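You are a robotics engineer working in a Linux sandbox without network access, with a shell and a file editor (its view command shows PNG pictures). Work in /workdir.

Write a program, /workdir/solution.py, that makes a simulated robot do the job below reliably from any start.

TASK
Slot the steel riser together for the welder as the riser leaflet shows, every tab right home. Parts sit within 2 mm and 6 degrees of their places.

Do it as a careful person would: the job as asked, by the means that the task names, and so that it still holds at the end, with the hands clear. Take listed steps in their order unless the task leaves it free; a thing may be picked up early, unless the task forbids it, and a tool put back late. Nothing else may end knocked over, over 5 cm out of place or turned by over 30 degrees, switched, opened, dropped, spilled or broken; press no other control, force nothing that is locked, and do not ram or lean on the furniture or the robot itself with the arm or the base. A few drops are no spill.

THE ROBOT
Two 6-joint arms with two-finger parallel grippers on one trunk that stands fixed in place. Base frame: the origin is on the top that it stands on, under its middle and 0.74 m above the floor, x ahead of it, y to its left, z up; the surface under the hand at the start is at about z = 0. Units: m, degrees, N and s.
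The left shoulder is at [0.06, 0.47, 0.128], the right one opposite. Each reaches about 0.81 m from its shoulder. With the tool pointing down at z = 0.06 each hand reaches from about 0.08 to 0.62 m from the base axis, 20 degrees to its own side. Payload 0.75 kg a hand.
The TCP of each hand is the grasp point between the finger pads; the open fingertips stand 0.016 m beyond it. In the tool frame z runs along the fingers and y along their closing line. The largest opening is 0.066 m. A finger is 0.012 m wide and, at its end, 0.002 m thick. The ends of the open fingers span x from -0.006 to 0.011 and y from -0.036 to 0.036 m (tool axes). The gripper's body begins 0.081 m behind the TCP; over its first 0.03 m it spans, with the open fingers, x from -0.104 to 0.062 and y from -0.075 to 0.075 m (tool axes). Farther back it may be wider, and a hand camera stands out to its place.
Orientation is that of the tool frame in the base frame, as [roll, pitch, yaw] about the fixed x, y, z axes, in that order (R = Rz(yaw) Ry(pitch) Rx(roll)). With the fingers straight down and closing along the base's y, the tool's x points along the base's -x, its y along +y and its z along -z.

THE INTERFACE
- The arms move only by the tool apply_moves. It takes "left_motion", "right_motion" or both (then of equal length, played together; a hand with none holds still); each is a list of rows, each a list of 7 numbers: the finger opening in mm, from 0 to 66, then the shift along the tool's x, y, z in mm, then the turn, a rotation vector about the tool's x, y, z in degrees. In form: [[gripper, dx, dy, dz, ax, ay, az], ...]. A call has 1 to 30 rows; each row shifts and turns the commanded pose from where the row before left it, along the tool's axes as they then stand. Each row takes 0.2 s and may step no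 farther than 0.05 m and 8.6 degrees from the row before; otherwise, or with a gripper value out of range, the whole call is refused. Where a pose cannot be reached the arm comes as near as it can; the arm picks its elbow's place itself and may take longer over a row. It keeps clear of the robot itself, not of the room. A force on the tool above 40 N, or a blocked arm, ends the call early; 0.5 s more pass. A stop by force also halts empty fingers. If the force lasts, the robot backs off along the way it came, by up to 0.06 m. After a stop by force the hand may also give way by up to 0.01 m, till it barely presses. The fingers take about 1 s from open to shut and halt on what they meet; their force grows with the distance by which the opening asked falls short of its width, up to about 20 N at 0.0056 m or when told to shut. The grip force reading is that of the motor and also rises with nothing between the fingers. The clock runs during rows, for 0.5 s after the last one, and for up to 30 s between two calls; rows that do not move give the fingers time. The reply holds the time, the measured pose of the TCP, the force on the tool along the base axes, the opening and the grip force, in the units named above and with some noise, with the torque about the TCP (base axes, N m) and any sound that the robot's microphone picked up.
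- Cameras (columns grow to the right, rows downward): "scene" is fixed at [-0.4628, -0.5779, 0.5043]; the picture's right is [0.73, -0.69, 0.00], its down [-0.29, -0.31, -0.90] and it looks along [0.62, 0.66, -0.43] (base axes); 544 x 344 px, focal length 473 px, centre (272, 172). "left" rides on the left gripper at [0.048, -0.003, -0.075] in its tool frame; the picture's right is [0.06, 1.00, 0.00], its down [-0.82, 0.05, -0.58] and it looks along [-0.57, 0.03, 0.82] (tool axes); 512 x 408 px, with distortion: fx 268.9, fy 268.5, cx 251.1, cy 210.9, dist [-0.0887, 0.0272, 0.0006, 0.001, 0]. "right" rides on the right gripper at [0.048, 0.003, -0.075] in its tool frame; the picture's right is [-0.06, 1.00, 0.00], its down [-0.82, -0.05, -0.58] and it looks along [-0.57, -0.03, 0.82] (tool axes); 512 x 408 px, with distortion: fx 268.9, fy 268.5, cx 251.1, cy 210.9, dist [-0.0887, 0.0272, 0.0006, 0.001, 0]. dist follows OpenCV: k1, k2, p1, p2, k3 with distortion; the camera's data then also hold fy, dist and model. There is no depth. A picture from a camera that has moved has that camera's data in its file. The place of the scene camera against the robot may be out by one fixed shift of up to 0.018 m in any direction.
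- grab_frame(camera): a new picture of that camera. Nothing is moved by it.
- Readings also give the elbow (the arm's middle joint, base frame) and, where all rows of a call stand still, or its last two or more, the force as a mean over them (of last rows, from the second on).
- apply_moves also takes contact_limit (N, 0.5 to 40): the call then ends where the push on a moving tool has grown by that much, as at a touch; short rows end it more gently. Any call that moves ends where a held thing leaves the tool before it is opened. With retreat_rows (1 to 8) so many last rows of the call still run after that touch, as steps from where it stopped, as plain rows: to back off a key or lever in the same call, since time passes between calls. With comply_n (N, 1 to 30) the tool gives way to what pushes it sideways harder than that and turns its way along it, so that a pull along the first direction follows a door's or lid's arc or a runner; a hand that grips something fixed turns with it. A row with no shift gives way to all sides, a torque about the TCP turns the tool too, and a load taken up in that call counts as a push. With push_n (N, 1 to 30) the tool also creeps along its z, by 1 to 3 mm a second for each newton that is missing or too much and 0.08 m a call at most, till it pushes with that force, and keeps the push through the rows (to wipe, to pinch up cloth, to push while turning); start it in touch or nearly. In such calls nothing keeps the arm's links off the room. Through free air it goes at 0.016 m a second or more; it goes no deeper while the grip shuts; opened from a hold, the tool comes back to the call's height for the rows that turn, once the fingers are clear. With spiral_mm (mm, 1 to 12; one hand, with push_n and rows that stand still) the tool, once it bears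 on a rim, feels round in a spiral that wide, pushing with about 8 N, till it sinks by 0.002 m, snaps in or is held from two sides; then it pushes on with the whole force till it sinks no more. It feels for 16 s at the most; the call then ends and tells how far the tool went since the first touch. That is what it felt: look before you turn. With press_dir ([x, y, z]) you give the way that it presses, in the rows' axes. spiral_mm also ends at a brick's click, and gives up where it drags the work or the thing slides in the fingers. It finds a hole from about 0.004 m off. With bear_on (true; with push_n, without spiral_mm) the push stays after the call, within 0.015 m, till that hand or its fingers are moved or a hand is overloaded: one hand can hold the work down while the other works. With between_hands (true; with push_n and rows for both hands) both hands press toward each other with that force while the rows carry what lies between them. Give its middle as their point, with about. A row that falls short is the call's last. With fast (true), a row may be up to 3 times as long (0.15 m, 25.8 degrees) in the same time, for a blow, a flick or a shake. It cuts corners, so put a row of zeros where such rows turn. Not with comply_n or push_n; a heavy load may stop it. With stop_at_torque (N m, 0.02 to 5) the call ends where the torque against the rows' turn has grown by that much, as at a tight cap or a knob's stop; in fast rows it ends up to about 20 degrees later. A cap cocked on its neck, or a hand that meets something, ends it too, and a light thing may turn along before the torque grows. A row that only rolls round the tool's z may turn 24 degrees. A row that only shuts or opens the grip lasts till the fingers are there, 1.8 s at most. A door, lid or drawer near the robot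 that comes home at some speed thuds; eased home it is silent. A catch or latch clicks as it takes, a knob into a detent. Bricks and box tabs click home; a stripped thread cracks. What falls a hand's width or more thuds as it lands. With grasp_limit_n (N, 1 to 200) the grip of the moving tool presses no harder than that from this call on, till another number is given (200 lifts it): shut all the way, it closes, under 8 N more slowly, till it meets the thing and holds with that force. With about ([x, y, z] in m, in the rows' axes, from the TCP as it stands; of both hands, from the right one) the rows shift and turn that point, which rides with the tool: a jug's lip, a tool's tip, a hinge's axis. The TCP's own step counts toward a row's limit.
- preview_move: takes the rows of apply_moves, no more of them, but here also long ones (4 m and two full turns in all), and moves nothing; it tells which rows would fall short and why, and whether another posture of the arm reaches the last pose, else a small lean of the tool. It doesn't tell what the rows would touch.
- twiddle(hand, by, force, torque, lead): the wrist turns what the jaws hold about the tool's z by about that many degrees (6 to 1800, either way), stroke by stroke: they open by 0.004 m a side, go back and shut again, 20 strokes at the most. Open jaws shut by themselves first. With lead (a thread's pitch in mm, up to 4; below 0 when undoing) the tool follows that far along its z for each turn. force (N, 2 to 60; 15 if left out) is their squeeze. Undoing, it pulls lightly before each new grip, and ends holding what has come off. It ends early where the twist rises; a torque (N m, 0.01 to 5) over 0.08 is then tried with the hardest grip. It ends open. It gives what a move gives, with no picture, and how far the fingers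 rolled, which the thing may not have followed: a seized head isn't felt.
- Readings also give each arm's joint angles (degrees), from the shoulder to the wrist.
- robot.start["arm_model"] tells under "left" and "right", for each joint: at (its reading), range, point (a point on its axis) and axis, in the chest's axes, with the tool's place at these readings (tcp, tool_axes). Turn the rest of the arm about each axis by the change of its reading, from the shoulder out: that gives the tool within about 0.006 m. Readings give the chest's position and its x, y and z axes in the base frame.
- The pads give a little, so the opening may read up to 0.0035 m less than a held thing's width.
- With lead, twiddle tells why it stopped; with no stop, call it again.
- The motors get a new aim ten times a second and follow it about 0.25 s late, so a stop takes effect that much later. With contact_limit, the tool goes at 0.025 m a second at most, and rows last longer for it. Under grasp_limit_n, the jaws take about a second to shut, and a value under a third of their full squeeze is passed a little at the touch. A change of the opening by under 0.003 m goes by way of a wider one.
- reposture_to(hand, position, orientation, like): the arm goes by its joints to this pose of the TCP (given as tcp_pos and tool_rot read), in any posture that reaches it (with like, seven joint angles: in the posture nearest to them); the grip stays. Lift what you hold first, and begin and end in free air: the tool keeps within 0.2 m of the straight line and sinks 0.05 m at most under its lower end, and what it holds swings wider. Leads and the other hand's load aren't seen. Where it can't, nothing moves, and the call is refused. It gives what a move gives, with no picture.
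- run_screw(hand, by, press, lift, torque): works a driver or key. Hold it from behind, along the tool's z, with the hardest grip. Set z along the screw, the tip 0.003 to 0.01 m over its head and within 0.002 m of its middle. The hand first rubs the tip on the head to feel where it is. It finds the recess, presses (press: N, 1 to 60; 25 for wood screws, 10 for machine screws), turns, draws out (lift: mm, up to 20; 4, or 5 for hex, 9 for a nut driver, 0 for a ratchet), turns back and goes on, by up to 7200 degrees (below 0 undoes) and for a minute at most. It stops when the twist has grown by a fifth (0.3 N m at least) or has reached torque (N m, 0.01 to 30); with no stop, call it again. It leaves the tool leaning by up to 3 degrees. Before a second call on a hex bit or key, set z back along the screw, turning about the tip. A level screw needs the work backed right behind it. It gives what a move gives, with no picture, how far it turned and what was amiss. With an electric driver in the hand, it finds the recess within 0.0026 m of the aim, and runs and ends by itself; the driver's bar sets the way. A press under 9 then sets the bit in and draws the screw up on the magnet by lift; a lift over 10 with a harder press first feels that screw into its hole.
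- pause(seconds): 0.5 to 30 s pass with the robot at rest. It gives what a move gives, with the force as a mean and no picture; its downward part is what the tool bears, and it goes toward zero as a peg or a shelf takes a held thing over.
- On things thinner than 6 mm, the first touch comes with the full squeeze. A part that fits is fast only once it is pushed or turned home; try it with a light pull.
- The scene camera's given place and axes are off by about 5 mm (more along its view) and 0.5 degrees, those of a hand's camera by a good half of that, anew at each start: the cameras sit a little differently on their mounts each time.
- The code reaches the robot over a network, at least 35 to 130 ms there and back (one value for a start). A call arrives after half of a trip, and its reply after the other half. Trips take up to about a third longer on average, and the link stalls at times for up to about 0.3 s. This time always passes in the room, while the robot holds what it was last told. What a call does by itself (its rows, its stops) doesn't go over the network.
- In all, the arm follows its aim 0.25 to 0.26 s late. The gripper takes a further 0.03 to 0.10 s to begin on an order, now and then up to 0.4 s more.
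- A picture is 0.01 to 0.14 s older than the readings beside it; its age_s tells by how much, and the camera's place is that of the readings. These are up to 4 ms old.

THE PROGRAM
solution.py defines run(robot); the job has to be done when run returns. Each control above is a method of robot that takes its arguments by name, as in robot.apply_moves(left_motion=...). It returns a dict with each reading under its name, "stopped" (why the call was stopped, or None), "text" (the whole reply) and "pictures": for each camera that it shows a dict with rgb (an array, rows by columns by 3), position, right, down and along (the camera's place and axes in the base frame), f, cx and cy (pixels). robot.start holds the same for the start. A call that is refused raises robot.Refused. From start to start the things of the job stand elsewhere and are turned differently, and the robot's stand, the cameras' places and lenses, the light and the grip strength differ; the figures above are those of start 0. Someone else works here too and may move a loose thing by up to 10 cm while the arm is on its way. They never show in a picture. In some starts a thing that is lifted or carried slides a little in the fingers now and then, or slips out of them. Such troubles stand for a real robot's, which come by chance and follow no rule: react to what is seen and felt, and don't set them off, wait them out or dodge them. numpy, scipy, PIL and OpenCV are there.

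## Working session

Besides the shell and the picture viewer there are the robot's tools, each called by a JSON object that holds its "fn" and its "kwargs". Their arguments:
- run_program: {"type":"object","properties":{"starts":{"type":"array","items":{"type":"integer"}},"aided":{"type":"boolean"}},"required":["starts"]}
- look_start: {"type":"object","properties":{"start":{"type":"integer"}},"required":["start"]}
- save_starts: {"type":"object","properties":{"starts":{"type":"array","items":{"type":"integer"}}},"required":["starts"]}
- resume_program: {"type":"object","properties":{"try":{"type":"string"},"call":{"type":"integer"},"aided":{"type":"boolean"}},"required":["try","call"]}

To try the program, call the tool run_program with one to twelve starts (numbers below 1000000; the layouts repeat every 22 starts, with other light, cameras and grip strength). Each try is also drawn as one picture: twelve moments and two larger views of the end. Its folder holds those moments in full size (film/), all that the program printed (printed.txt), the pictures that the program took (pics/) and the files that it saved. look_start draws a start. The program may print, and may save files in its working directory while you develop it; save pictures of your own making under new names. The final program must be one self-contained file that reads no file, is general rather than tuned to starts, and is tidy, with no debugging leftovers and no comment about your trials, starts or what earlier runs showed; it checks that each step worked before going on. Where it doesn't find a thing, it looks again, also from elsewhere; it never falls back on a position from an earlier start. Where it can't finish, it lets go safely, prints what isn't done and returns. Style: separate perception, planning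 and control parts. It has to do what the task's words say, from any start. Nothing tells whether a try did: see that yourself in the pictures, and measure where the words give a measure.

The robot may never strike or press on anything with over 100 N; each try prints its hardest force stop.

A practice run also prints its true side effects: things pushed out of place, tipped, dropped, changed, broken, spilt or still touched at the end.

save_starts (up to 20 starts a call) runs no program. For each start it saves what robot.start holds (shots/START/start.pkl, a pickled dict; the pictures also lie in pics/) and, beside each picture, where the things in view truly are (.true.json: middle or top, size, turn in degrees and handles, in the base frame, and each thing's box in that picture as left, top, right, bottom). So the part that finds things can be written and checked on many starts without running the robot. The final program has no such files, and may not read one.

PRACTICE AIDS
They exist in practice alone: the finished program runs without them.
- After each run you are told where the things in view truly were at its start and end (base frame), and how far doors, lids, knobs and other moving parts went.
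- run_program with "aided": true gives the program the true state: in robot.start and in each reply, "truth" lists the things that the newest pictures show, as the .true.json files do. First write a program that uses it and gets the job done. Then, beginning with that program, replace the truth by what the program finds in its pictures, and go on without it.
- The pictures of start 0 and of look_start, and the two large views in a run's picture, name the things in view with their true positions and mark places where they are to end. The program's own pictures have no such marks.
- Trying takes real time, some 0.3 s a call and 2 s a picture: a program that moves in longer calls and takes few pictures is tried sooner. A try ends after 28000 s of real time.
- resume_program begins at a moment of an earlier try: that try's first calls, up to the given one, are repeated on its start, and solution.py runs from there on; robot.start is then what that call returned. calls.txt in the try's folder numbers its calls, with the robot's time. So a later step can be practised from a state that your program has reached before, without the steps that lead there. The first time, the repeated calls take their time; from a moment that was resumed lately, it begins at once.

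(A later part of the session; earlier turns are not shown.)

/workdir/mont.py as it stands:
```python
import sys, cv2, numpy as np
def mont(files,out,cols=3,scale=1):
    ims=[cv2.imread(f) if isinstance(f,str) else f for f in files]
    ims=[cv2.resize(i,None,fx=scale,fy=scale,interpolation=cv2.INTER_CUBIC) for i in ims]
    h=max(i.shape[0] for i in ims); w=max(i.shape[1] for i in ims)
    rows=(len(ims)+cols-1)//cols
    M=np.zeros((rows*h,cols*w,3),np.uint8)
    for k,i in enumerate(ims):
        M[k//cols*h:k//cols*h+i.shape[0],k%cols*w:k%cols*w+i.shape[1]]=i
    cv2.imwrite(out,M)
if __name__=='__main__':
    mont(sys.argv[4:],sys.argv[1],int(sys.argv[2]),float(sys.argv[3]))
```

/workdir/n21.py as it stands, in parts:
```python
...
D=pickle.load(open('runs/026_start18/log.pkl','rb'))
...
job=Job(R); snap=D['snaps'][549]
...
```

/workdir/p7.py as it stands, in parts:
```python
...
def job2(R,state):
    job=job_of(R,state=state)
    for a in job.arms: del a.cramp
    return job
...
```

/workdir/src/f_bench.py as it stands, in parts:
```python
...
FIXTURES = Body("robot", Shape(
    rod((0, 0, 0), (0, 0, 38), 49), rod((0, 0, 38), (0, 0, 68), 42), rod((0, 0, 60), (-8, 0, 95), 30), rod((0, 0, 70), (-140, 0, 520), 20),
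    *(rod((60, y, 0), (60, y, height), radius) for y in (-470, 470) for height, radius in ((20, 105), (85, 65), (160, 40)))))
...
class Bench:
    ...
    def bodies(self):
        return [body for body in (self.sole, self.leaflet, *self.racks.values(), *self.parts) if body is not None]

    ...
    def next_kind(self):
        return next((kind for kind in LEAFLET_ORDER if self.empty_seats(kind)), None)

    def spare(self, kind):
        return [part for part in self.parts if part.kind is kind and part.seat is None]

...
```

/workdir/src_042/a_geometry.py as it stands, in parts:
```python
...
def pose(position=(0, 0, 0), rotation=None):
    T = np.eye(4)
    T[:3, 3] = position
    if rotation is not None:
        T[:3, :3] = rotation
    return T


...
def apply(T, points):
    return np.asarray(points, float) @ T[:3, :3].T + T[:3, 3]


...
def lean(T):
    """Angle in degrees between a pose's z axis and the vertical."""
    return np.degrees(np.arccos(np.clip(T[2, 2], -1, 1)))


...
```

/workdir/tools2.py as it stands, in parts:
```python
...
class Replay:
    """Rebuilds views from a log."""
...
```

```bash
cd /workdir && cat exlib4.py t3.py t4.py edit.py; echo ------; cat tools2.py p3.py p6.py p7.py q9.py q10.py q2.py
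```

```text
import pickle,time,traceback,sys
np.set_printoptions(precision=1,suppress=True,linewidth=200)
LOG=[];MOVES=[];LOOKS=[];OUT=open('ex.txt','w');T0=time.time();CUR={}
def P(*a): print(*a,file=OUT,flush=True)
RGB=open('rgb.bin','wb')
def stash(p):
    RGB.write(np.ascontiguousarray(p['rgb'],np.uint8).tobytes()); RGB.flush(); return dict(p,rgb=len(LOG))
def tw(T):
    t=to_twist(T); return '('+' '.join(f'{v:.1f}' for v in t[:3])+' | '+' '.join(f'{v:.1f}' for v in t[3:]/DEG)+')'
def now(): return f"[{CUR['job'].link.reading['time']:.0f}s #{CUR.get('calls',0)}]"
class Spy:
    def __init__(s,robot): s.robot=robot; s.start=robot.start; s.Refused=robot.Refused
    def __getattr__(s,name):
        f=getattr(s.robot,name)
        def call(**k):
            r=f(**k); CUR['calls']=CUR.get('calls',0)+1
            if name=='preview_move': return r
            CUR['reply']=r
            if r.get('stopped') or 'out of reach' in r.get('text',''): P('STOP',now(),name,r.get('stopped'),[l for l in r['text'].split('\n') if ':' not in l[:26] or 'reach' in l])
            if 'sound' in r.get('text','').lower(): P('SOUND',now(),[l for l in r['text'].split('\n') if 'sound' in l.lower()])
            return r
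        return call
def wrap_method(cls,name):
    def deco(f):
        old=getattr(cls,name); setattr(cls,name,lambda *a,**k:f(old,*a,**k))
    return deco
@wrap_method(Arm,'picture')
def _(old,self):
    v=old(self); r=CUR['reply']; v.index=len(LOG)
    LOG.append(dict(tag=CUR.get('tag',''),side=self.side,pic=stash(r['pictures'][self.side]),pose=v.pose.copy(),tools={a.side:a.tool for a in self.link.arms},widths={a.side:a.width for a in self.link.arms},
       seat=self.model.seat,q={a.side:a.q for a in self.link.arms},truth=r.get('truth'),time=self.link.reading['time'],late=gap(View(r['pictures'][self.side]).pose,self.chain.forward(self.q)@self.model.mount)))
    return v
@wrap_method(Arm,'send')
def _(old,self,aims,*o):
    a0,q0=self.aim.copy(),self.q.copy()
    try: return old(self,aims,*o)
    finally: MOVES.append(dict(side=self.side,a0=a0,q0=q0,aims=np.array(aims),q=self.q.copy(),load=self.load,t=self.link.reading['time'],f=self.value('ft_force'),w=self.width,tag=CUR.get('tag',''),by=sys._getframe(2).f_code.co_name,goal=CUR.pop('goal',None),tool=self.tool,call=CUR.get('calls')))
@wrap_method(Arm,'nudge')
def _(old,self,tool,*a,**k):
    CUR['goal']=self.joints_for(tool,self.q); old(self,tool,*a,**k); e=apply(self.tool,self.tip)-apply(tool,self.tip)
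    CUR.setdefault('trace',[]).append(f"{e[0]:.1f},{e[1]:.1f},{e[2]:.1f}/{gap(self.tool,tool)[1]:.1f}")
@wrap_method(Arm,'creep')
def _(old,self,*a,**k):
    CUR['trace']=[]
    try: return old(self,*a,**k)
    finally: P('    creep',' '.join(CUR['trace']))
@wrap_method(Arm,'sink')
def _(old,self,tool,*a,**k):
    n=len(MOVES); f0=np.array(self.value('ft_force')); tip=self.tip; r=None
    try: r=old(self,tool,*a,**k); return r
    finally: P('    sink',self.unstrained is not None,' '.join("%.1f,%.1f,%.1f"%tuple(apply(m['tool'],tip)-apply(tool,tip))+f"f{m['f'][2]-f0[2]:.0f}" for m in MOVES[n:]))
@wrap_method(Arm,'take')
def _(old,self,part,grasp):
    try: old(self,part,grasp)
    finally: P('  take',now(),f'width {self.width:.1f}',self.held and tw(self.grip@grasp.tool))
def state(b): return [(x.name,x.pose.copy(),getattr(getattr(x,'base',None),'name',None),getattr(x,'seat',None)) for x in b.bodies()]
@wrap_method(Bench,'examine')
def _(old,self,views,base,part,pads=None,hints=(),*a,**k):
    B=self.bodies(); rec=dict(views=[v.index for v in views],poses=[v.pose.copy() for v in views],state=state(self),base=B.index(base),loose=B.index(part),pads=pads,hints=hints,tag=CUR.get('tag',''))
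    plan=CUR.get('plan'); p0=part.pose.copy(); t=time.process_time()
    CUR['fits']=0; fit=old(self,views,base,part,pads,hints,*a,**k); rec['after']=state(self); rec['poses_after']=[v.pose.copy() for v in views]; LOOKS.append(rec)
    s='%.2f %.2f h%d cam '%(*fit,CUR['fits'])+' '.join('%.1f'%gap(v.pose,p)[0] for v,p in zip(views,rec['poses']))
    if pads is not None: s+=' slip '+tw(inv(pads)@inv(inv(rec['poses'][0])@p0)@inv(views[0].pose)@part.pose@pads)
    s+=' seat '+tw(inv(plan.base.pose@plan.seat@turn('z',plan.turn))@part.pose) if len(views)>1 and plan and part is plan.part else ' moved '+tw(inv(p0)@part.pose)
    P(f'  look {len(LOOKS)-1} {now()}',s,f'cpu {time.process_time()-t:.1f}'); return fit
STOCKS=[]
@wrap_method(Bench,'take_stock')
def _(old,self,views,centre=None):
    B=self.bodies(); t=time.process_time(); STOCKS.append(dict(views=[v.index for v in views],poses=[v.pose.copy() for v in views],state=state(self),centre=centre,astray=[b.name for b in self.astray]))
    old(self,views,centre); STOCKS[-1]['after']=state(self)
    P('STOCK',len(STOCKS)-1,now(),len(views),'views',centre,'found',[(b.name[-6:],b.pose[:3,3].round().tolist(),round(lean(b.pose)),getattr(b,'seat',None) is not None) for b in self.bodies() if b not in B],'missing',[k.name for k in self.missing()],f'cpu {time.process_time()-t:.0f}')
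@wrap_method(Bench,'amiss')
def _(old,self,views):
    r=old(self,views); P('AMISS',now(),len(views),[p.name for p in r]); return r
@wrap_method(Job,'search')
def _(old,self): CUR['tag']='search'; snapshot(); return old(self)
@wrap_method(Job,'inspect')
def _(old,self): CUR['tag']='inspect'; snapshot(); return old(self)
@wrap_method(Job,'set_down')
def _(old,self,plan): CUR['plan']=plan; CUR['tag']='set down'; snapshot(); P('SETDOWN',now(),plan.seat[:3,3],lean(plan.seat)); return old(self,plan)
@wrap_method(Arm,'feel')
def _(old,self): old(self); P('FEEL',now(),[l for l in CUR['reply']['text'].split('\n') if ':' not in l[:26]])
@wrap_method(Bench,'refit')
def _(old,self,*a,**k): CUR['fits']=CUR.get('fits',0)+1; return old(self,*a,**k)
@wrap_method(Job,'pick')
def _(old,self,plan):
    snapshot(); CUR['plan']=plan; CUR['tag']='pick '+plan.part.name; P('PICK',now(),plan.part.name,plan.arm.side,plan.part.pose[:3,3],'seat',plan.base.name,plan.seat[:3,3],f'lean {lean(plan.part.pose@turn("z",plan.spin)@plan.grasp.tool@DOWN):.0f} width {plan.grasp.width} price {plan.price:.0f}')
    return old(self,plan)
@wrap_method(Job,'place')
def _(old,self,plan,*a,**k):
    CUR['plan']=plan; CUR['tag']='place '+plan.part.name; snapshot(); P('PLACE',now()); r=old(self,plan,*a,**k); P('HOME',now(),plan.part.name,np.array(self.bench.off_seat(plan.part,plan.base,plan.seat))); return r
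@wrap_method(Job,'survey')
def _(old,self):
    CUR['tag']='survey'; old(self)
    CUR['errors']=[a.model.errors.copy() for a in self.arms]
SNAPS={}
def snapshot():
    job=CUR['job']; B=job.bench.bodies()
    SNAPS[CUR.get('calls',0)]=dict(state=state(job.bench),leads=list(job.bench.leads),searches=job.bench.searches,reading={k:v for k,v in job.link.reading.items() if k!='pictures'},arms=[dict({k:copy.deepcopy(getattr(a,k)) for k in ('q','aim','band','way','lead','opening','grip','drift','fumbles','unstrained')},grasp=a.grasp and dataclasses.asdict(a.grasp),held=B.index(a.held) if a.held in B else None,errors=a.model.errors.copy()) for a in job.arms])
_init=Trouble.__init__
def _noisy(self,*a):
    _init(self,*a); P('TROUBLE',now(),*a); snapshot()
Trouble.__init__=_noisy
def bench_of(state):
    b=Bench(); named={}; KINDS={k.name:k for k in LEAFLET_ORDER}
    for name,at,base,seat in state:
        if name in KINDS:
            p=Part(KINDS[name],at.copy(),named.get(base)); b.parts.append(p)
            if seat is not None: p.seat=min(p.kind.seats,key=lambda s:np.abs(s-seat).sum())
        elif name in RACKS: named[name]=b.racks[name]=Body(name,RACKS[name][0],at.copy())
        elif name=='sole plate': named[name]=b.sole=Body(name,SOLE,at.copy())
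        else: b.leaflet=Body(name,LEAFLET,at.copy())
    return b
def restore(robot,folder,call):
    D=pickle.load(open(f'/workdir/runs/{folder}/log.pkl','rb')); snap=D['snaps'][call]; spy=Spy(robot); spy.start=D['start']
    CUR['job']=job=Job(spy); CUR['calls']=call; CUR['errors']=D['errors']; CUR['start']=D['start']
    job.bench.__dict__.update(bench_of(snap['state']).__dict__); B=job.bench.bodies()
    for a,s in zip(job.arms,snap['arms']):
        a.model.errors=s['errors'].copy()
        for k in ('q','aim','band','way','lead','opening','grip','drift'): setattr(a,k,s[k])
        a.held=None if s['held'] is None else B[s['held']]
        a.fumbles=s.get('fumbles',0); a.unstrained=s.get('unstrained')
        a.grasp=Grasp(**s['grasp']) if s.get('grasp') else a.held and Grasp(inv(a.grip),a.held.kind.width,min(a.held.kind.width+11,OPEN),0)
    job.bench.leads=snap.get('leads',[x for x in [snap.get('last_seen')] if x is not None]); job.bench.searches=snap.get('searches',0)
    job.link.reading=snap['reading']; P('RESUMED',folder,call,[np.array(robot.start[a.side+'_tcp_pos'])*1000-np.array(a.value('tcp_pos'))*1000 for a in job.arms])
    job.surveyed=True
    return job
RESUME=None
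def trial(job): job.run()
def run(robot):
    CUR['job']=job=restore(robot,*RESUME) if RESUME else Job(Spy(robot))
    try: trial(job)
    except Impasse as e: P('IMPASSE',e)
    except Exception: P(traceback.format_exc()); print('CRASH',traceback.format_exc()[-300:])
    finally:
        P('END',now(),f'real {time.time()-T0:.0f}')
        pickle.dump(dict(pics=LOG,moves=MOVES,looks=LOOKS,stocks=STOCKS,snaps=SNAPS,start=CUR.get('start') or dict(robot.start),errors=CUR.get('errors')),open('log.pkl','wb'))

DROPS={}
def rng():
    if 'rng' not in CUR: CUR['rng']=np.random.default_rng(int(abs(CUR['job'].link.robot.start['pictures']['left']['f'])*1e4)+SEED)
    return CUR['rng']
SEED=1; CHANCE={'short bush':0.1,'gusset':0.12,'cheek plate':0.35,'cross web':0.35,'top plate':0.9,'tall boss':0.3,'brass pilot':0.15}
@wrap_method(Arm,'follow')
def _(old,self,joints,gently=False):
    if self.held is not None and not gently:
        key=(self.held.name,len(CUR['job'].bench.empty_seats(self.held.kind)))
        if key not in DROPS:
            DROPS[key]=rng().random()<CHANCE[key[0]]
            if DROPS[key]:
                cut=int(rng().integers(0,4)) if rng().random()<0.3 else int(rng().integers(0,max(len(joints)-2,1)))
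                if cut: old(self,joints[:cut])
                P('DROP',now(),self.held.name,cut,len(joints),self.held.pose[:3,3])
                self.opening=min(self.grasp.width+8,OPEN); old(self,joints[cut:cut+2]); self.set_fingers(0.0)
                raise Trouble('not dropped')
    return old(self,joints,gently)
@wrap_method(Job,'tour')
def _(old,self,looks):
    v=old(self,looks)
    T={}
    for w in v:
        for t in LOG[w.index]['truth'] or []: T[(t['name'],tuple(t['centre']))]=t
    known=[apply(b.pose,np.mean(b.shape.bounds,0)) for b in self.bench.parts]
    P('TRUTH',[(t['name'],(np.array(t['centre'])*1000).round().tolist(),t.get('tilt'),t['yaw']) for t in T.values() if t['name'].split()[-1] in('bush','gusset','plate','web','boss','pilot') and 'sole' not in t['name'] and min(np.linalg.norm(np.array(t['centre'])*1000-k) for k in known)>8])
    return v

RESUME=('031_start3',383)
def sub(f,a,b,new):
    s=open(f).read(); i=s.index(a); j=s.index(b,i) if b else len(s); open(f,'w').write(s[:i]+new+s[j:])
def rep(f,a,b):
    s=open(f).read(); assert s.count(a)==1,(a,s.count(a)); open(f,'w').write(s.replace(a,b))
------
from tools import *
loadsrc(globals())
def start_of(k): return pickle.load(open(f'/workdir/shots/{k}/start.pkl','rb'))
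def truth_of(k):
    import json
    out={}
    for f in glob.glob(f'/workdir/shots/{k}/pics/*.true.json'):
        for t in json.load(open(f))['things']: out[(t['name'],tuple(t['centre']))]=t
    return list(out.values())
class FakeRobot:
    def __init__(s,k): s.start=start_of(k)
def draw_hulls(im,v,body,col=(0,0,255)):
    for h in body.shape.hulls:
        px=v.project(apply(body.pose,h.corners)); cv2.polylines(im,[cv2.convexHull(np.round(px).astype(np.int32))],True,col)
class Replay:
    """Rebuilds views from a log."""
    def __init__(s,run):
        D=pickle.load(open(run+'/log.pkl','rb')); s.pics=D['pics']; s.moves=D['moves']; s.start=D['start']; s.D=D
        if os.path.exists(run+'/rgb.bin'):
            mm=np.memmap(run+'/rgb.bin',np.uint8,'r').reshape(-1,408,512,3)
            for l in s.pics: l['pic']['rgb']=mm[l['pic']['rgb']]
        s.link=Link(s); s.arms={a.side:a for a in s.link.arms}
    def view(s,i,logged=False):
        l=s.pics[i]; v=View(l['pic']); v.index=i
        for side,a in s.arms.items(): a.q=l['q'][side]
        tools=l['tools'] if logged else {k:a.tool for k,a in s.arms.items()}
        v.pose=l['pose'].copy() if logged else tools[l['side']]@s.arms[l['side']].model.seat
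        for side in s.arms: v.screen_off((fingers if side==l['side'] else whole_hand)(round(max(l['widths'][side],0))),tools[side])
        return v
KINDS={k.name:k for k in LEAFLET_ORDER}
def bench_of(state):
    b=Bench(); named={}
    for name,at,base,seat in state:
        if name in KINDS:
            p=Part(KINDS[name],at.copy(),named.get(base)); b.parts.append(p)
            if seat is not None: p.seat=min(p.kind.seats,key=lambda s:np.abs(s-seat).sum())
        elif name in RACKS: named[name]=b.racks[name]=Body(name,RACKS[name][0],at.copy())
        elif name=='sole plate': named[name]=b.sole=Body(name,SOLE,at.copy())
        else: b.leaflet=Body(name,LEAFLET,at.copy())
    return b
def look_of(R,i,after=False):
    rec=R.D['looks'][i]; b=bench_of(rec['after' if after else 'state']); B=b.bodies(); views=[]
    for k,p0,p1 in zip(rec['views'],rec['poses'],rec['poses_after']):
        v=R.view(k,True); l=R.pics[k]
        for side in R.arms: v.blank((fingers if side==l['side'] else whole_hand)(round(max(l['widths'][side],0))),l['tools'][side])
        v.pose=(p1 if after else p0).copy(); views.append(v)
    return b,views,B[rec['base']],B[rec['base'] if rec['loose'] is None else rec['loose']],rec['pads']
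def overlay(v,b,focus,zoom=4,half=60,bodies=None,plain=False):
    c=v.project(apply(focus.pose,np.array([[0,0,getattr(getattr(focus,'kind',None),'height',0)/3.]])))[0]
    M=np.array([[zoom,0,-(c[0]-half)*zoom],[0,zoom,-(c[1]-half)*zoom]])
    im=cv2.warpAffine((255*(v.rgb[...,::-1]/255.)**0.7).astype(np.uint8),M,(2*half*zoom,)*2,flags=cv2.INTER_CUBIC)
    if not plain:
      for body in bodies or [focus]:
        s=Sighting(v,body,[FIXTURES,*b.bodies()])
        for p in s.px: cv2.circle(im,tuple(np.round(M@[*p,1]).astype(int).tolist()),1,(0,0,255) if body is focus else (0,255,0),-1)
    return cv2.rotate(im,cv2.ROTATE_180)
from tools2 import *
# usage: run stock  x y z  -> crops round a point from all the views of a stock
def stock_of(R,i,after=False):
    rec=R.D['stocks'][i]; b=bench_of(rec['after' if after else 'state']); views=[]
    for k,p0 in zip(rec['views'],rec['poses']):
        v=R.view(k,True); l=R.pics[k]
        for side in R.arms: v.blank((fingers if side==l['side'] else whole_hand)(round(max(l['widths'][side],0))),l['tools'][side])
        v.pose=p0.copy(); views.append(v)
    return b,views,rec['centre']
def crop(v,point,half=60,zoom=3,bodies=(),scenery=()):
    c=v.project(np.array([point],float))[0]
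    M=np.array([[zoom,0,-(c[0]-half)*zoom],[0,zoom,-(c[1]-half)*zoom]])
    im=cv2.warpAffine((255*(v.rgb[...,::-1]/255.)**0.7).astype(np.uint8),M,(2*half*zoom,)*2,flags=cv2.INTER_CUBIC)
    for body in bodies:
        for p in Sighting(v,body,scenery).px: cv2.circle(im,tuple(np.round(M@[*p,1]).astype(int).tolist()),1,(0,0,255),-1)
    return cv2.rotate(im,cv2.ROTATE_180)
if __name__=='__main__':
    ims=[]
    for spec in sys.argv[1:]:
        run,i,*p=spec.split(','); R=Replay('runs/'+run); b,views,c=stock_of(R,int(i),True); old=len(R.D['stocks'][int(i)]['state'])
        p=np.array(p,float); views=[v for v in views if v.frames(p[None])[0]][:4]
        ims+=[crop(v,p,55,3,b.bodies()[old:],b.bodies()) for v in views]+[np.zeros((330,330,3),np.uint8)]*(4-len(views))
    mont(ims,'v/a.png',4,1)
from p3 import *
import time
class Fake:
    Refused=Exception
    def __init__(s,start): s.start=start
def job_of(R,snap=None,state=None):
    job=Job(Fake(R.start)); S=R.D['snaps'][snap or max(R.D['snaps'])]
    job.bench.__dict__.update(bench_of(state or S['state']).__dict__)
    for a,s in zip(job.arms,S['arms']):
        a.model.errors=s['errors'].copy(); a.q=a.aim=s['q']; a.cramp=lambda *a:0
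    return job
def tell(p): return p and f"{p.arm.side} {p.part.name} -> {p.base.name} {p.seat[:3,3].round()} lean {lean(p.seat):.0f} width {p.grasp.width} tool lean {lean(p.part.pose@turn('z',p.spin)@p.grasp.tool@DOWN):.0f} price {p.price:.0f}"
if __name__=='__main__':
  for run,i in (('031_start18',1),('031_start13',4)):
    R=Replay('runs/'+run); job=job_of(R,state=R.D['stocks'][i]['after']); t=time.time()
    print(run,tell(job.planner.next_step(job.bench.next_kind())),round(time.time()-t))
  R=Replay('runs/031_start0')
  for i in (6,7,8,11,12):
    b,views,c=stock_of(R,i); b.take_stock(views,c)
    print(i,[(p.name,p.middle.round(),round(lean(p.pose))) for p in b.parts if p.seat is None])
    if b.spare(BOSSES):
        job=job_of(R); job.bench.__dict__.update(b.__dict__); job.bench.parts=[Part(KINDS[p.name],p.pose,p.base) if 0 else p for p in b.parts]
from p6 import *
def cl(self,q,op):
    T=self.chain.forward(q); foot=self.chain.points[0]*(1,1,0)+(0,5*self.sign,40)
    m=min(np.linalg.norm(apply(T,np.array(c[:3])*(1,s,1))-foot)-c[3] for s in (1,-1) for c in ((2,op/2,-5,133),(-5,8+op/2,-70,151),(-92,15,-153,135),(0,20,-152,144)))
    return (np.inf,45,22,9,3,0)[int(np.clip(m//3+1,0,5))]
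Arm.cramp=cl
def job2(R,state):
    job=job_of(R,state=state)
    for a in job.arms: del a.cramp
    return job
if __name__=='__main__':
  for run,i in (('031_start18',1),('031_start13',4)):
    R=Replay('runs/'+run); job=job2(R,R.D['stocks'][i]['after']); t=time.time(); part=job.bench.spare(job.bench.next_kind())[0]
    print(run,tell(job.planner.next_step(job.bench.next_kind())),round(time.time()-t), part.pose, job.bench.racks['bush rack'].pose)
    for arm,g,picks in job.planner.holds(part,anyhow=True):
        tool=part.pose@g.tool
        if arm.side=='right' and tool[2,2]<-0.45:
            q=arm.joints_for(tool); obs=job.planner.obstacles(arm,[part],[])
            print('  ',g.width,round(lean(tool@DOWN)),[(round(p),y,arm.cramp(q,g.opening)) for p,y,q in picks()], q is not None and [(o.name,round(job.planner.clearance(arm,q,[o],g.opening,10),1)) for o in obs if job.planner.clearance(arm,q,[o],g.opening,10)<4])
from p7 import *
def explain(job,part,anyhow=False,show=12):
    pl=job.planner; kind=part.kind; rows=[]
    for arm,g,picks in pl.holds(part,anyhow=anyhow):
        obs=pl.obstacles(arm,[part],[])
        for yaw in kind.turns:
            tool=part.pose@turn('z',yaw)@g.tool
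            if not(tool[2,2]<-0.45 and abs(tool[2,1])<(0.13 if kind.round else 0.8)): continue
            q=arm.joints_for(tool)
            if q is None: continue
            away=[arm.joints_for(far,q) for far in (tool@shift(0,0,-65),shift(0,0,45)@tool)]
            if any(a is None for a in away): rows.append((-50,arm.side,yaw,'away')); continue
            room=[min((round(pl.clearance(arm,one,[o],g.opening,10),1),o.name) for o in obs) for one in (q,*away)]
            rows.append((min(room[0][0],room[1][0]-3.5,room[2][0]-3.5),arm.side,yaw,g.width,round(lean(tool@DOWN)),g.price,room,arm.cramp(q,g.opening)))
    for r in sorted(rows,key=lambda r:-r[0])[:show]: print('  ',*r)
if __name__=='__main__':
    R=Replay('runs/044_start147'); job=job2(R,R.D['looks'][-1]['after']); job.bench.parts[-1]
    for p in job.bench.parts:
        if p.kind is BUSHES and p.base is not None: p.seat=min(BUSHES.seats,key=lambda s:gap(job.bench.sole.pose@s,p.pose)[0])
    part=job.bench.spare(BUSHES)[0]; print(part.pose[:3,3],job.bench.racks['bush rack'].pose[:3,3],job.bench.sole.pose[:3,3]); explain(job,part); print(tell(job.planner.next_step(BUSHES)))
from q9 import *
np.set_printoptions(legacy='1.25')
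for s in sys.argv[1:]:
    R=Replay('runs/'+s); job=job2(R,R.D['stocks'][-1]['after']); part=job.bench.spare(job.bench.next_kind())[0]
    print(s,part.name,part.middle.round(),round(lean(part.pose)),part.base and part.base.name); explain(job,part,True,3)
from p3 import *
import time,re
for run in sys.argv[1:]:
    R=Replay(run); b,views,c=stock_of(R,0); t=time.process_time(); old=bench_of(R.D['stocks'][0]['after'])
    o=Bench.settle_on; rec=[]
    b.take_stock(views)
    s=''
    for n in RACKS:
        body=b.racks.get(n)
        if body is None: s+=' NONE'; continue
        group=b.group(body); loaded=Shape(*(Shape(x.shape, frame=inv(body.pose) @ x.pose) for x in group)); sc=[x for x in b.bodies() if x not in group]
        for v in views: v.clear[:]=True
        L=Body('',loaded,body.pose); s+=' %s %.0f/%.0f %.2f %.2f'%(n[:5],*gap(body.pose,old.racks[n].pose),b.settle_on(views,L,sc)[0],b.settle_on(views,Body('',body.shape,body.pose),[*sc,L])[0])
    print(run,s,[k.name for k in b.missing()],b.leaflet is not None,'%.0f'%(time.process_time()-t),flush=True)
```

```bash
cd /workdir && cat tools.py | head -40; cat > r1.py <<'EOF'
from q9 import *
np.set_printoptions(legacy='1.25')
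def topdown(b,focus,centre,half=130,zoom=2,extra=()):
    im=np.full((2*half*zoom,2*half*zoom,3),255,np.uint8)
    def px(p): return np.round(np.stack([(centre[1]-p[:,1]+half)*zoom,(centre[0]-p[:,0]+half)*zoom],1)).astype(np.int32)
    for body in sorted([FIXTURES,*b.bodies(),*extra],key=lambda x:x is focus):
        for h in body.shape.hulls:
            c=apply(body.pose,h.corners)
            if body.name in('leaflet',): c=c[c[:,2]<30]
            if body.name=='robot' and c[:,2].min()>50: continue
            cv2.polylines(im,[cv2.convexHull(px(c))],True,(0,0,255) if body is focus else (255,0,0) if body in extra else (90,90,90))
    return im
if __name__=='__main__':
    ims=[]
    for s in sys.argv[1:]:
        R=Replay('runs/'+s); job=job2(R,R.D['stocks'][-1]['after']); b=job.bench
        part=(b.spare(b.next_kind()) or [b.sole])[0]
        im=topdown(b,part,b.sole.pose[:3,3]*0.5+part.pose[:3,3]*0.5,110)
        cv2.putText(im,f"{s} z{part.pose[2,3]:.0f} lean {lean(part.pose):.0f}",(5,15),0,0.5,(0,0,0)); ims.append(im)
    mont(ims,'v/a.png',4,1)
EOF
python r1.py 044_start140 044_start143 044_start145 044_start146 044_start149 044_start150 044_start148 044_start138; grep -h "DROP\|TRUTH\|IMPASSE" runs/044_start1{40,43,45,46,49,50}/ex.txt | cut -c1-200
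```

```text
import os
import pickle,sys,glob,os
import numpy as np, cv2
from mont import mont
np.set_printoptions(precision=2,suppress=True,linewidth=170)
def loadsrc(g,upto='zzz'):
    for f in sorted(glob.glob('/workdir/src/*.py')):
        if os.path.basename(f)[0]<=upto: exec(compile(open(f).read(),f,'exec'),g)
def overlay(view,sights,scale=3,crop=None,gain=1.4,rot=False):
    im=cv2.resize(np.clip(view.rgb[...,::-1]*gain,0,255).astype(np.uint8),None,fx=scale,fy=scale,interpolation=cv2.INTER_CUBIC)
    allp=[]
    for s in sights:
        if s.view is not view or not len(s): continue
        if not hasattr(s,'found'): s.measure(2)
        e,sup,local=s.residuals(0.9)
        px=(view.pixels(local)+0.5)*scale-0.5; allp.append(px)
        for p,u in zip(px,sup):
            cv2.circle(im,(int(round(p[0]*4)),int(round(p[1]*4))),4 if scale>=2 else 2,(0,255,0) if u>0.4 else (0,0,255),-1,shift=2)
    if crop=='auto' and allp:
        a=np.concatenate(allp); lo=np.maximum(a.min(0)-30,0).astype(int); hi=(a.max(0)+30).astype(int)
        im=im[lo[1]:hi[1],lo[0]:hi[0]]
    elif crop is not None and crop!='auto': im=im[crop[1]*scale:crop[3]*scale,crop[0]*scale:crop[2]*scale]
    return cv2.rotate(im,cv2.ROTATE_180) if rot else im
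def rectify(view,T,xr,yr,res=0.1):
    xs=np.arange(xr[0],xr[1],res); ys=np.arange(yr[1],yr[0],-res)
    X,Y=np.meshgrid(xs,ys); P=np.stack([X,Y,0*X],-1).reshape(-1,3)
    px=view.project(P@T[:3,:3].T+T[:3,3]).reshape(*X.shape,2).astype(np.float32)
    return cv2.remap(view.rgb,px,None,cv2.INTER_CUBIC)
def gridimg(im,xr,yr,res,gain=1.4,every=10):
    im=np.clip(im[...,::-1]*gain,0,255).astype(np.uint8).copy()
    for x in range(int(np.ceil(xr[0]/every))*every,int(xr[1])+1,every):
        u=int(round((x-xr[0])/res)); cv2.putText(im,str(x),(u-8,12),0,0.4,(255,255,0))
        for y in range(int(np.ceil(yr[0]/every))*every,int(yr[1])+1,every):
            v=int(round((yr[1]-y)/res)); cv2.drawMarker(im,(u,v),(255,255,0),0,7)
    for y in range(int(np.ceil(yr[0]/every))*every,int(yr[1])+1,every):
        cv2.putText(im,str(y),(2,int(round((yr[1]-y)/res))+4),0,0.4,(255,255,0))
    return im
def darkmask(view):
    g=cv2.GaussianBlur(view.rgb.max(2),(0,0),1)
    m=np.zeros(g.shape,np.uint8)
DROP [163s #130] short bush 1 37 [ -14.7 -239.2   64.1]
TRUTH [('short bush', [-17.0, -238.0, 11.0], 0, -170.0)]
DROP [636s #599] top plate 7 12 [164.8 -31.1 110.7]
TRUTH [('slotted top plate', [209.0, 11.0, 13.0], 12, -105.0), ('tall boss', [243.0, -60.0, 15.0], 45, -135.0)]
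TRUTH [('tall boss', [243.0, -60.0, 15.0], 45, -135.0)]
TRUTH [('tall boss', [243.0, -60.0, 15.0], 45, -135.0)]
TRUTH [('tall boss', [243.0, -60.0, 15.0], 45, -135.0)]
TRUTH [('tall boss', [243.0, -60.0, 15.0], 45, -135.0)]
TRUTH [('tall boss', [243.0, -60.0, 15.0], 45, -135.0)]
DROP [168s #131] short bush 1 28 [  -8.7 -153.6   75.5]
TRUTH [('short bush', [10.0, -169.0, 13.0], 90, 53.0)]
DROP [710s #692] top plate 8 13 [170.8 -17.2 111.7]
TRUTH [('slotted top plate', [194.0, -12.0, 17.0], 12, -151.0)]
DROP [173s #163] short bush 1 26 [ 177.5 -390.3   65.7]
TRUTH [('short bush', [197.0, -401.0, 13.0], 90, -121.0)]
TRUTH [('cheek plate', [120.0, 52.0, 52.0], 0, 91.0)]
TRUTH [('cheek plate', [82.0, 325.0, 45.0], 4, 8.0)]
DROP [815s #729] top plate 7 12 [170.8 -28.6 112.3]
TRUTH [('slotted top plate', [228.0, -30.0, 4.0], 180, -95.0), ('brass pilot', [292.0, -1.0, 9.0], 90, 90.0)]
TRUTH [('short bush', [10.0, -309.0, 11.0], 0, -161.0)]
DROP [198s #146] short bush 1 7 [237.6 -21.7  52. ]
TRUTH [('short bush', [235.0, -19.0, 11.0], 0, 155.0)]
DROP [726s #645] top plate 7 12 [173.5 -29.3 111.4]
TRUTH [('slotted top plate', [185.0, -24.0, 18.0], 13, -150.0)]
DROP [160s #119] short bush 1 12 [ 186.2 -203.4   59.8]
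TRUTH [('short bush', [188.0, -250.0, 11.0], 180, -40.0)]
TRUTH [('short bush', [188.0, -250.0, 11.0], 180, -40.0)]
DROP [734s #677] top plate 7 12 [167.4 -19.7 107.5]
TRUTH [('slotted top plate', [197.0, -11.0, 17.0], 12, -153.0)]
TRUTH [('short bush', [119.0, -330.0, 11.0], 0, -126.0)]
DROP [206s #158] short bush 1 19 [ 120.1 -329.9   63.8]
TRUTH [('short bush', [74.0, -309.0, 11.0], 180, -99.0)]
DROP [755s #674] top plate 8 13 [170.3 -18.  109.8]
TRUTH [('slotted top plate', [206.0, -12.0, 14.0], 9, -150.0)]
```

View /workdir/v/a.png

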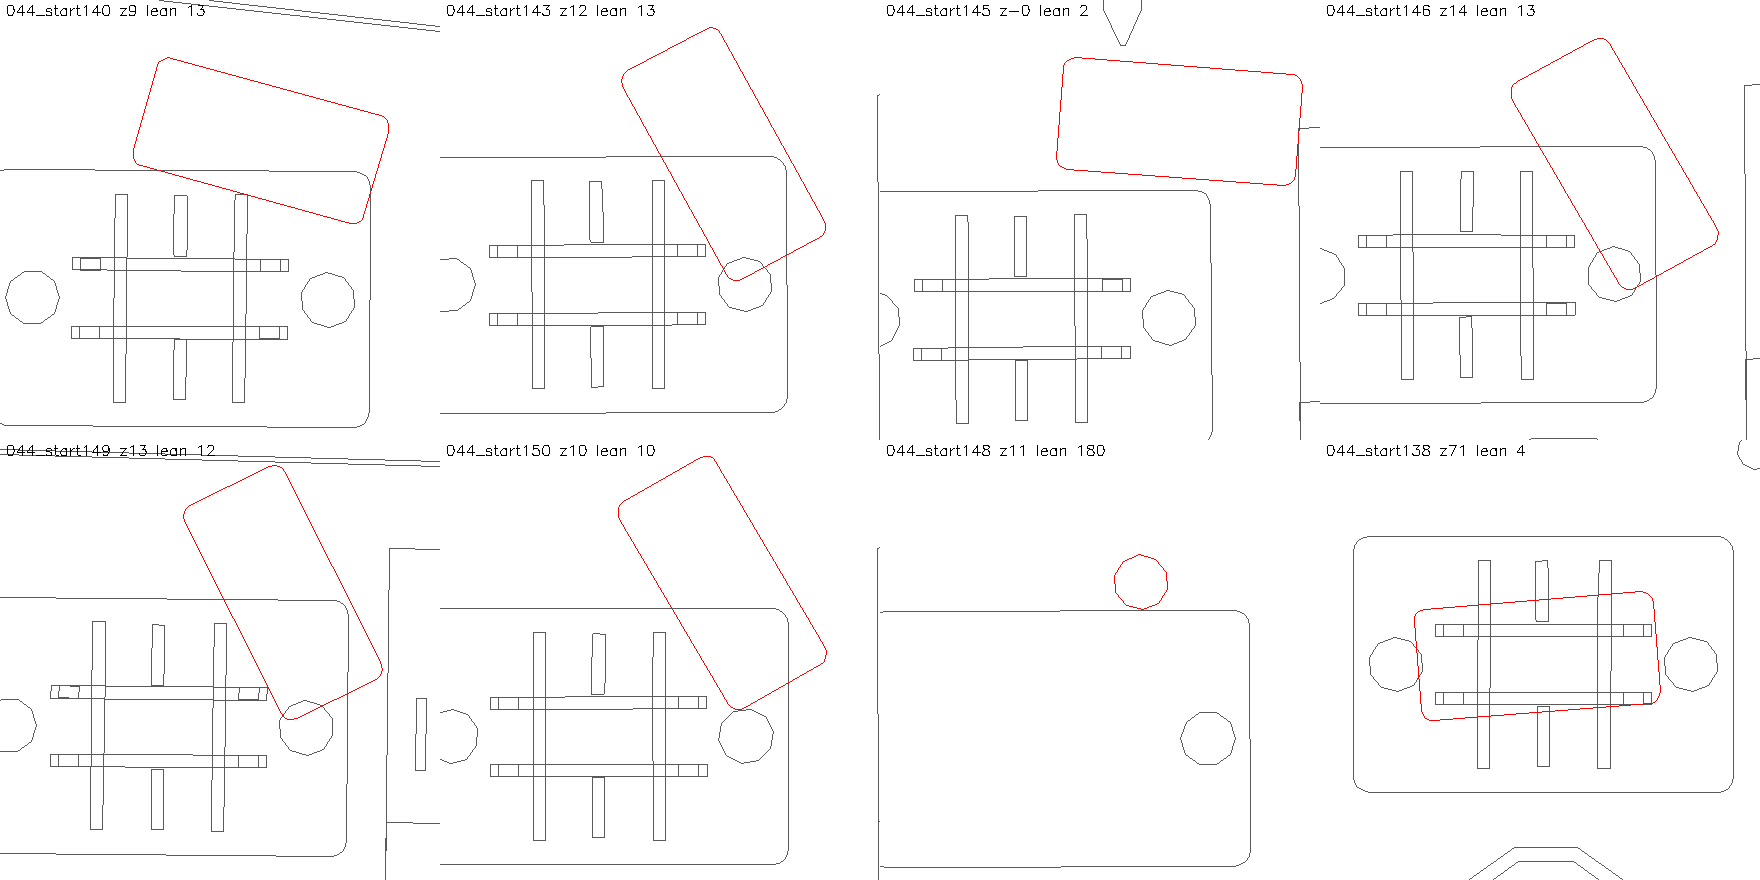

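```bash
cd /workdir && grep -n "DROP\|TRUTH\|IMPASSE\|STOCK\|PICK\|TROUBLE\|STOP\|take\|SETDOWN" runs/044_start141/ex.txt | cut -c1-230 | sed -n 12,70p
```

```text
51:PICK [254s #186] gusset right [ 132.1 -163.8   17. ] seat sole plate [  0. -36.   0.] lean 0 width 6 price 5
56:  take [269s #200] width 4.9 (-0.1 0.0 0.6 | 0.0 0.1 0.0)
69:PICK [301s #237] gusset right [ 132.4 -117.7   17. ] seat sole plate [ 0. 36.  0.] lean 1 width 6 price 7
74:  take [321s #252] width 4.9 (0.1 0.0 1.0 | 0.0 -0.1 0.0)
87:PICK [360s #293] cheek plate left [127.1 281.   17.4] seat sole plate [ 0. 17.  0.] lean 0 width 6 price 11
92:  take [383s #307] width 5.7 (0.2 0.0 0.8 | 0.0 -0.1 0.0)
105:PICK [428s #352] cheek plate left [117.8 326.2  17.3] seat sole plate [  0. -17.   0.] lean 1 width 6 price 11
110:  take [445s #366] width 5.7 (0.4 0.0 -0.4 | 0.0 0.1 0.0)
113:STOP [452s #372] apply_moves stopped in row 7 (left hand): the held thing left the tool; the commanded pose is now the measured one ["left joints allow a turn about the tool's z of: [250.0, -90.0]", 'stopped in row 7 (left han
114:TROUBLE [454s #372] the left arm was stopped: stopped in row 7 (left hand): the held thing left the tool; the commanded pose is now the measured one
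115:TRUTH [('cheek plate', [121.0, 291.0, 20.0], 90, 13.0)]
116:STOCK 2 [472s #382] 4 views [121.6 314.7 152.4] found [(' plate', [120.0, 315.0, 19.0], 89, False)] missing [] cpu 11
117:PICK [486s #384] cheek plate left [119.9 315.5  18.9] seat table [ -1.2 207.4   3. ] lean 1 width 52.8 price 56
122:  take [503s #397] width 52.8 (0.3 0.0 1.2 | 0.0 0.5 -0.0)
124:SETDOWN [507s #401] [ -1.2 207.4   3. ] 90.0
129:PICK [526s #419] cheek plate left [ -1.2 207.4   3. ] seat sole plate [  0. -17.   0.] lean 40 width 52.8 price 23
134:  take [539s #433] width 52.4 (-0.3 -0.0 1.0 | -0.0 0.3 -0.0)
137:TROUBLE [542s #437] the left hand has no way to its goal
140:TROUBLE [549s #442] the left hand has no way to its goal
142:SETDOWN [555s #447] [  5.3 170.4   3. ] 90.0
147:PICK [576s #465] cheek plate left [  5.3 170.4   3. ] seat sole plate [  0. -17.   0.] lean 50 width 52.8 price 28
152:  take [598s #484] width 52.4 (-0.6 -0.0 0.2 | 0.0 -0.0 0.0)
165:PICK [644s #527] cross web left [147.2 192.4  17.2] seat sole plate [30.  0.  0.] lean 0 width 6 price 12
170:  take [657s #540] width 5.3 (-0.0 0.0 1.0 | 0.0 -0.5 0.0)
178:STOP [682s #567] apply_moves stopped in row 1 (left hand): the held thing left the tool; the commanded pose is now the measured one ["left joints allow a turn about the tool's z of: [250.0, -90.0]", 'stopped in row 1 (left han
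179:TROUBLE [683s #567] the left arm was stopped: stopped in row 1 (left hand): the held thing left the tool; the commanded pose is now the measured one
183:TRUTH [('cross web', [130.0, 80.0, 36.0], 0, 0.0)]
184:STOCK 3 [732s #593] 7 views [132.2  76.2  81.7] found [('ss web', [132.0, 75.0, 12.0], 0, True)] missing [] cpu 17
185:PICK [752s #595] cross web left [137.1 235.9  17.2] seat sole plate [-30.   0.   0.] lean 1 width 6 price 12
190:  take [766s #609] width 5.3 (-0.3 0.0 -0.3 | 0.0 -0.1 0.0)
191:STOP [768s #612] apply_moves stopped in row 1 (left hand): the held thing left the tool; the commanded pose is now the measured one ["left joints allow a turn about the tool's z of: [250.0, -90.0]", 'stopped in row 1 (left han
192:TROUBLE [769s #612] the left arm was stopped: stopped in row 1 (left hand): the held thing left the tool; the commanded pose is now the measured one
195:TRUTH [('cross web', [133.0, 239.0, 40.0], 6, 13.0)]
196:STOCK 4 [793s #626] 4 views [137.6 237.   56.8] found [('ss web', [137.0, 237.0, 17.0], 6, False)] missing [] cpu 7
197:PICK [802s #628] cross web left [137.2 237.4  16.9] seat sole plate [-30.   0.   0.] lean 6 width 6 price 12
202:  take [813s #641] width 5.3 (0.1 0.0 0.9 | 0.0 0.4 0.0)
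208:STOP [836s #662] apply_moves stopped in row 1 (left hand): the force on the tool passed its limit at 44 N (the readings are from after the stop); the commanded pose is now the measured one ["left joints allow a turn about the 
209:TROUBLE [837s #662] the left arm was stopped: stopped in row 1 (left hand): the force on the tool passed its limit at 44 N (the readings are from after the stop); the commanded pose is now the measured one
215:TROUBLE [852s #676] the plate rack is not where it was
217:TRUTH []
218:TRUTH []
219:TRUTH []
220:STOCK 5 [882s #693] 5 views None found [] missing [] cpu 13
221:TRUTH []
222:STOCK 6 [908s #704] 5 views None found [] missing [] cpu 14
225:TROUBLE [929s #709] the plate rack is not where it was
227:TRUTH []
228:TRUTH []
229:TRUTH []
230:STOCK 7 [955s #725] 5 views None found [] missing [] cpu 12
231:TRUTH []
232:STOCK 8 [979s #736] 5 views None found [] missing [] cpu 16
243:TROUBLE [1025s #770] the plate rack is not where it was
246:TRUTH []
247:TRUTH []
248:TRUTH []
249:STOCK 9 [1053s #790] 5 views None found [] missing [] cpu 15
250:TRUTH []
251:STOCK 10 [1081s #801] 5 views None found [] missing [] cpu 16
```

```bash
cd /workdir && grep -n "DROP\|TRUTH\|IMPASSE\|STOCK\|TROUBLE\|STOP" runs/044_start139/ex.txt | cut -c1-230 | head -40
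```

```text
1:STOCK 0 [58s #44] 12 views None found [('eaflet', [270.0, 78.0, 3.0], 1, False), ('e rack', [164.0, 267.0, 1.0], 0, False), ('h rack', [132.0, -174.0, 0.0], 0, False), (' plate', [174.0, 335.0, 17.0], 0, False), (' plate', [167.
28:DROP [161s #121] short bush 1 29 [ -14.8 -169.5   64.7]
29:TROUBLE [164s #123] a part has left the fingers
31:TRUTH [('short bush', [-5.0, -166.0, 12.0], 60, -152.0)]
32:STOCK 1 [185s #137] 4 views [ -14.9 -168.7  106.8] found [] missing ['short bush'] cpu 7
33:TRUTH [('short bush', [-5.0, -166.0, 12.0], 60, -152.0)]
34:STOCK 2 [206s #146] 4 views [ -14.9 -168.7  106.8] found [] missing ['short bush'] cpu 7
35:TRUTH [('short bush', [-5.0, -166.0, 12.0], 60, -152.0)]
36:STOCK 3 [245s #168] 10 views None found [] missing ['short bush'] cpu 13
37:TRUTH [('short bush', [-5.0, -166.0, 12.0], 60, -152.0)]
38:STOCK 4 [281s #190] 10 views None found [] missing ['short bush'] cpu 14
39:TRUTH [('short bush', [-5.0, -166.0, 12.0], 60, -152.0)]
40:STOCK 5 [318s #204] 6 views [250.  70.   0.] found [('t bush', [289.0, 181.0, 13.0], 180, False)] missing [] cpu 12
```

```bash
cd /workdir && sed -n 195,216p runs/044_start141/ex.txt | cut -c1-330; ls runs/044_start141 runs/044_start141/film; grep -n "STOP" runs/044_start141/ex.txt | cut -c1-200 | tail -4;  sed -n 655,680p runs/044_start141/calls.txt
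```

```text
TRUTH [('cross web', [133.0, 239.0, 40.0], 6, 13.0)]
STOCK 4 [793s #626] 4 views [137.6 237.   56.8] found [('ss web', [137.0, 237.0, 17.0], 6, False)] missing [] cpu 7
PICK [802s #628] cross web left [137.2 237.4  16.9] seat sole plate [-30.   0.   0.] lean 6 width 6 price 12
  look 57 [804s #630] 0.76 0.76 h2 cam 0.4 moved (-0.1 -0.2 0.2 | 0.2 -0.0 -0.2) cpu 0.1
    creep -0.2,-0.0,2.1/0.3 0.8,-0.1,1.7/0.2 0.4,-0.4,1.7/0.2 0.3,0.1,1.7/0.3
  look 58 [807s #635] 0.81 0.81 h2 cam 0.4 moved (0.1 0.3 -0.2 | -0.2 0.2 -0.3) cpu 0.1
    creep 0.5,0.5,0.8/0.4 -0.4,-0.9,0.9/0.3 -0.2,0.4,0.7/0.4 -0.0,0.1,1.2/0.4 0.2,-0.4,0.8/0.5
  take [813s #641] width 5.3 (0.1 0.0 0.9 | 0.0 0.4 0.0)
    creep -0.7,1.5,-2.4/0.2 0.3,1.3,-2.4/0.3 0.3,-0.4,-0.8/0.2
PLACE [816s #645]
  look 59 [824s #649] 0.79 0.75 h4 cam 1.5 1.6 slip (-0.2 -0.1 -0.2 | -0.7 0.0 0.1) seat (1.7 1.9 85.7 | 0.5 0.1 0.3) cpu 1.8
    creep 0.9,0.5,5.8/0.4 1.9,-0.1,11.7/1.4 2.2,-2.7,11.4/1.9 1.6,-0.3,9.7/1.2 1.7,0.3,5.6/0.7 1.4,0.5,2.3/0.2
  look 60 [831s #657] 0.77 0.70 h4 cam 4.6 1.2 slip (0.4 -0.3 -14.3 | -1.0 0.1 0.3) seat (1.5 2.0 85.5 | 0.9 0.1 0.2) cpu 1.8
STOP [836s #662] apply_moves stopped in row 1 (left hand): the force on the tool passed its limit at 44 N (the readings are from after the stop); the commanded pose is now the measured one ["left joints allow a turn about the tool's z of: [250.0, -90.0]", 'stopped in row 1 (left hand): the force on the tool passed its limit at 4
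TROUBLE [837s #662] the left arm was stopped: stopped in row 1 (left hand): the force on the tool passed its limit at 44 N (the readings are from after the stop); the commanded pose is now the measured one
    sink False 1.1,1.2,21.2f-8 0.9,0.4,16.5f2 0.8,0.0,13.6f2 0.5,-0.2,11.6f6 0.4,-0.6,11.2f-28
    creep 0.2,-0.1,0.7/0.1 0.6,0.0,0.4/0.2 0.5,-0.3,-1.3/0.2
    creep -0.1,0.9,2.9/0.3 0.7,2.8,2.6/0.7 0.9,3.0,1.8/1.0
PLACE [846s #672]
  look 61 [852s #676] 0.12 0.84 h4 cam 2.7 2.2 slip (-0.1 -0.0 -0.1 | 1.4 0.8 -0.3) seat (-0.5 1.0 82.3 | -2.4 1.0 -0.2) cpu 0.6
TROUBLE [852s #676] the plate rack is not where it was
    creep 0.9,0.1,-2.6/0.1 -1.6,1.1,0.3/0.2 0.3,-0.1,-3.0/0.3
runs/044_start141:
calls.txt
ex.txt
film
film.png
log.pkl
pics
printed.txt
rgb.bin
solution.py

runs/044_start141/film:
00_0s.png
01_38s.png
02_100s.png
03_155s.png
04_230s.png
05_325s.png
06_445s.png
07_616s.png
08_802s.png
09_999s.png
10_1169s.png
11_1355s.png
191:STOP [768s #612] apply_moves stopped in row 1 (left hand): the held thing left the tool; the commanded pose is now the measured one ["left joints allow a turn about the tool's z of: [250.0, -90.0]
208:STOP [836s #662] apply_moves stopped in row 1 (left hand): the force on the tool passed its limit at 44 N (the readings are from after the stop); the commanded pose is now the measured one ["left 
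268:STOP [1166s #879] apply_moves stopped in row 1 (left hand): the force on the tool passed its limit at 41 N (the readings are from after the stop); the commanded pose is now the measured one ["left
281:STOP [1207s #921] apply_moves stopped in row 1 (left hand): the force on the tool passed its limit at 40 N (the readings are from after the stop); the commanded pose is now the measured one ["left
655 831.0 s apply_moves
656 831.1 s grab_frame
657 831.3 s grab_frame
658 833.9 s apply_moves
659 834.8 s apply_moves
660 835.6 s apply_moves
661 836.4 s apply_moves
662 837.4 s apply_moves
663 839.0 s pause
664 839.9 s apply_moves
665 840.7 s apply_moves
666 841.6 s apply_moves
667 842.4 s apply_moves
668 843.3 s apply_moves
669 844.1 s apply_moves
670 845.0 s apply_moves
671 846.0 s apply_moves
672 846.2 s preview_move
673 848.5 s apply_moves
674 851.6 s apply_moves
675 851.7 s grab_frame
676 851.9 s grab_frame
677 854.1 s pause
678 855.0 s apply_moves
679 855.8 s apply_moves
680 856.6 s apply_moves
```

```bash
cd /workdir && cat showlook.py; HALF=150 ZOOM=1 python showlook.py runs/044_start141 57,58,59,60
```

```text
from tools2 import *
R=Replay(sys.argv[1]); ims=[]; half=int(os.environ.get('HALF',55)); zoom=int(os.environ.get('ZOOM',3))
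for i in map(int,sys.argv[2].split(',')):
    b,views,base,loose,pads=look_of(R,i,True)
    for v in views:
        ims+=[overlay(v,b,loose or base,zoom,half,plain=True),overlay(v,b,loose or base,zoom,half,list(dict.fromkeys([*b.group(base),loose or base])))]
mont(ims,'v/a.png',4,1)
```

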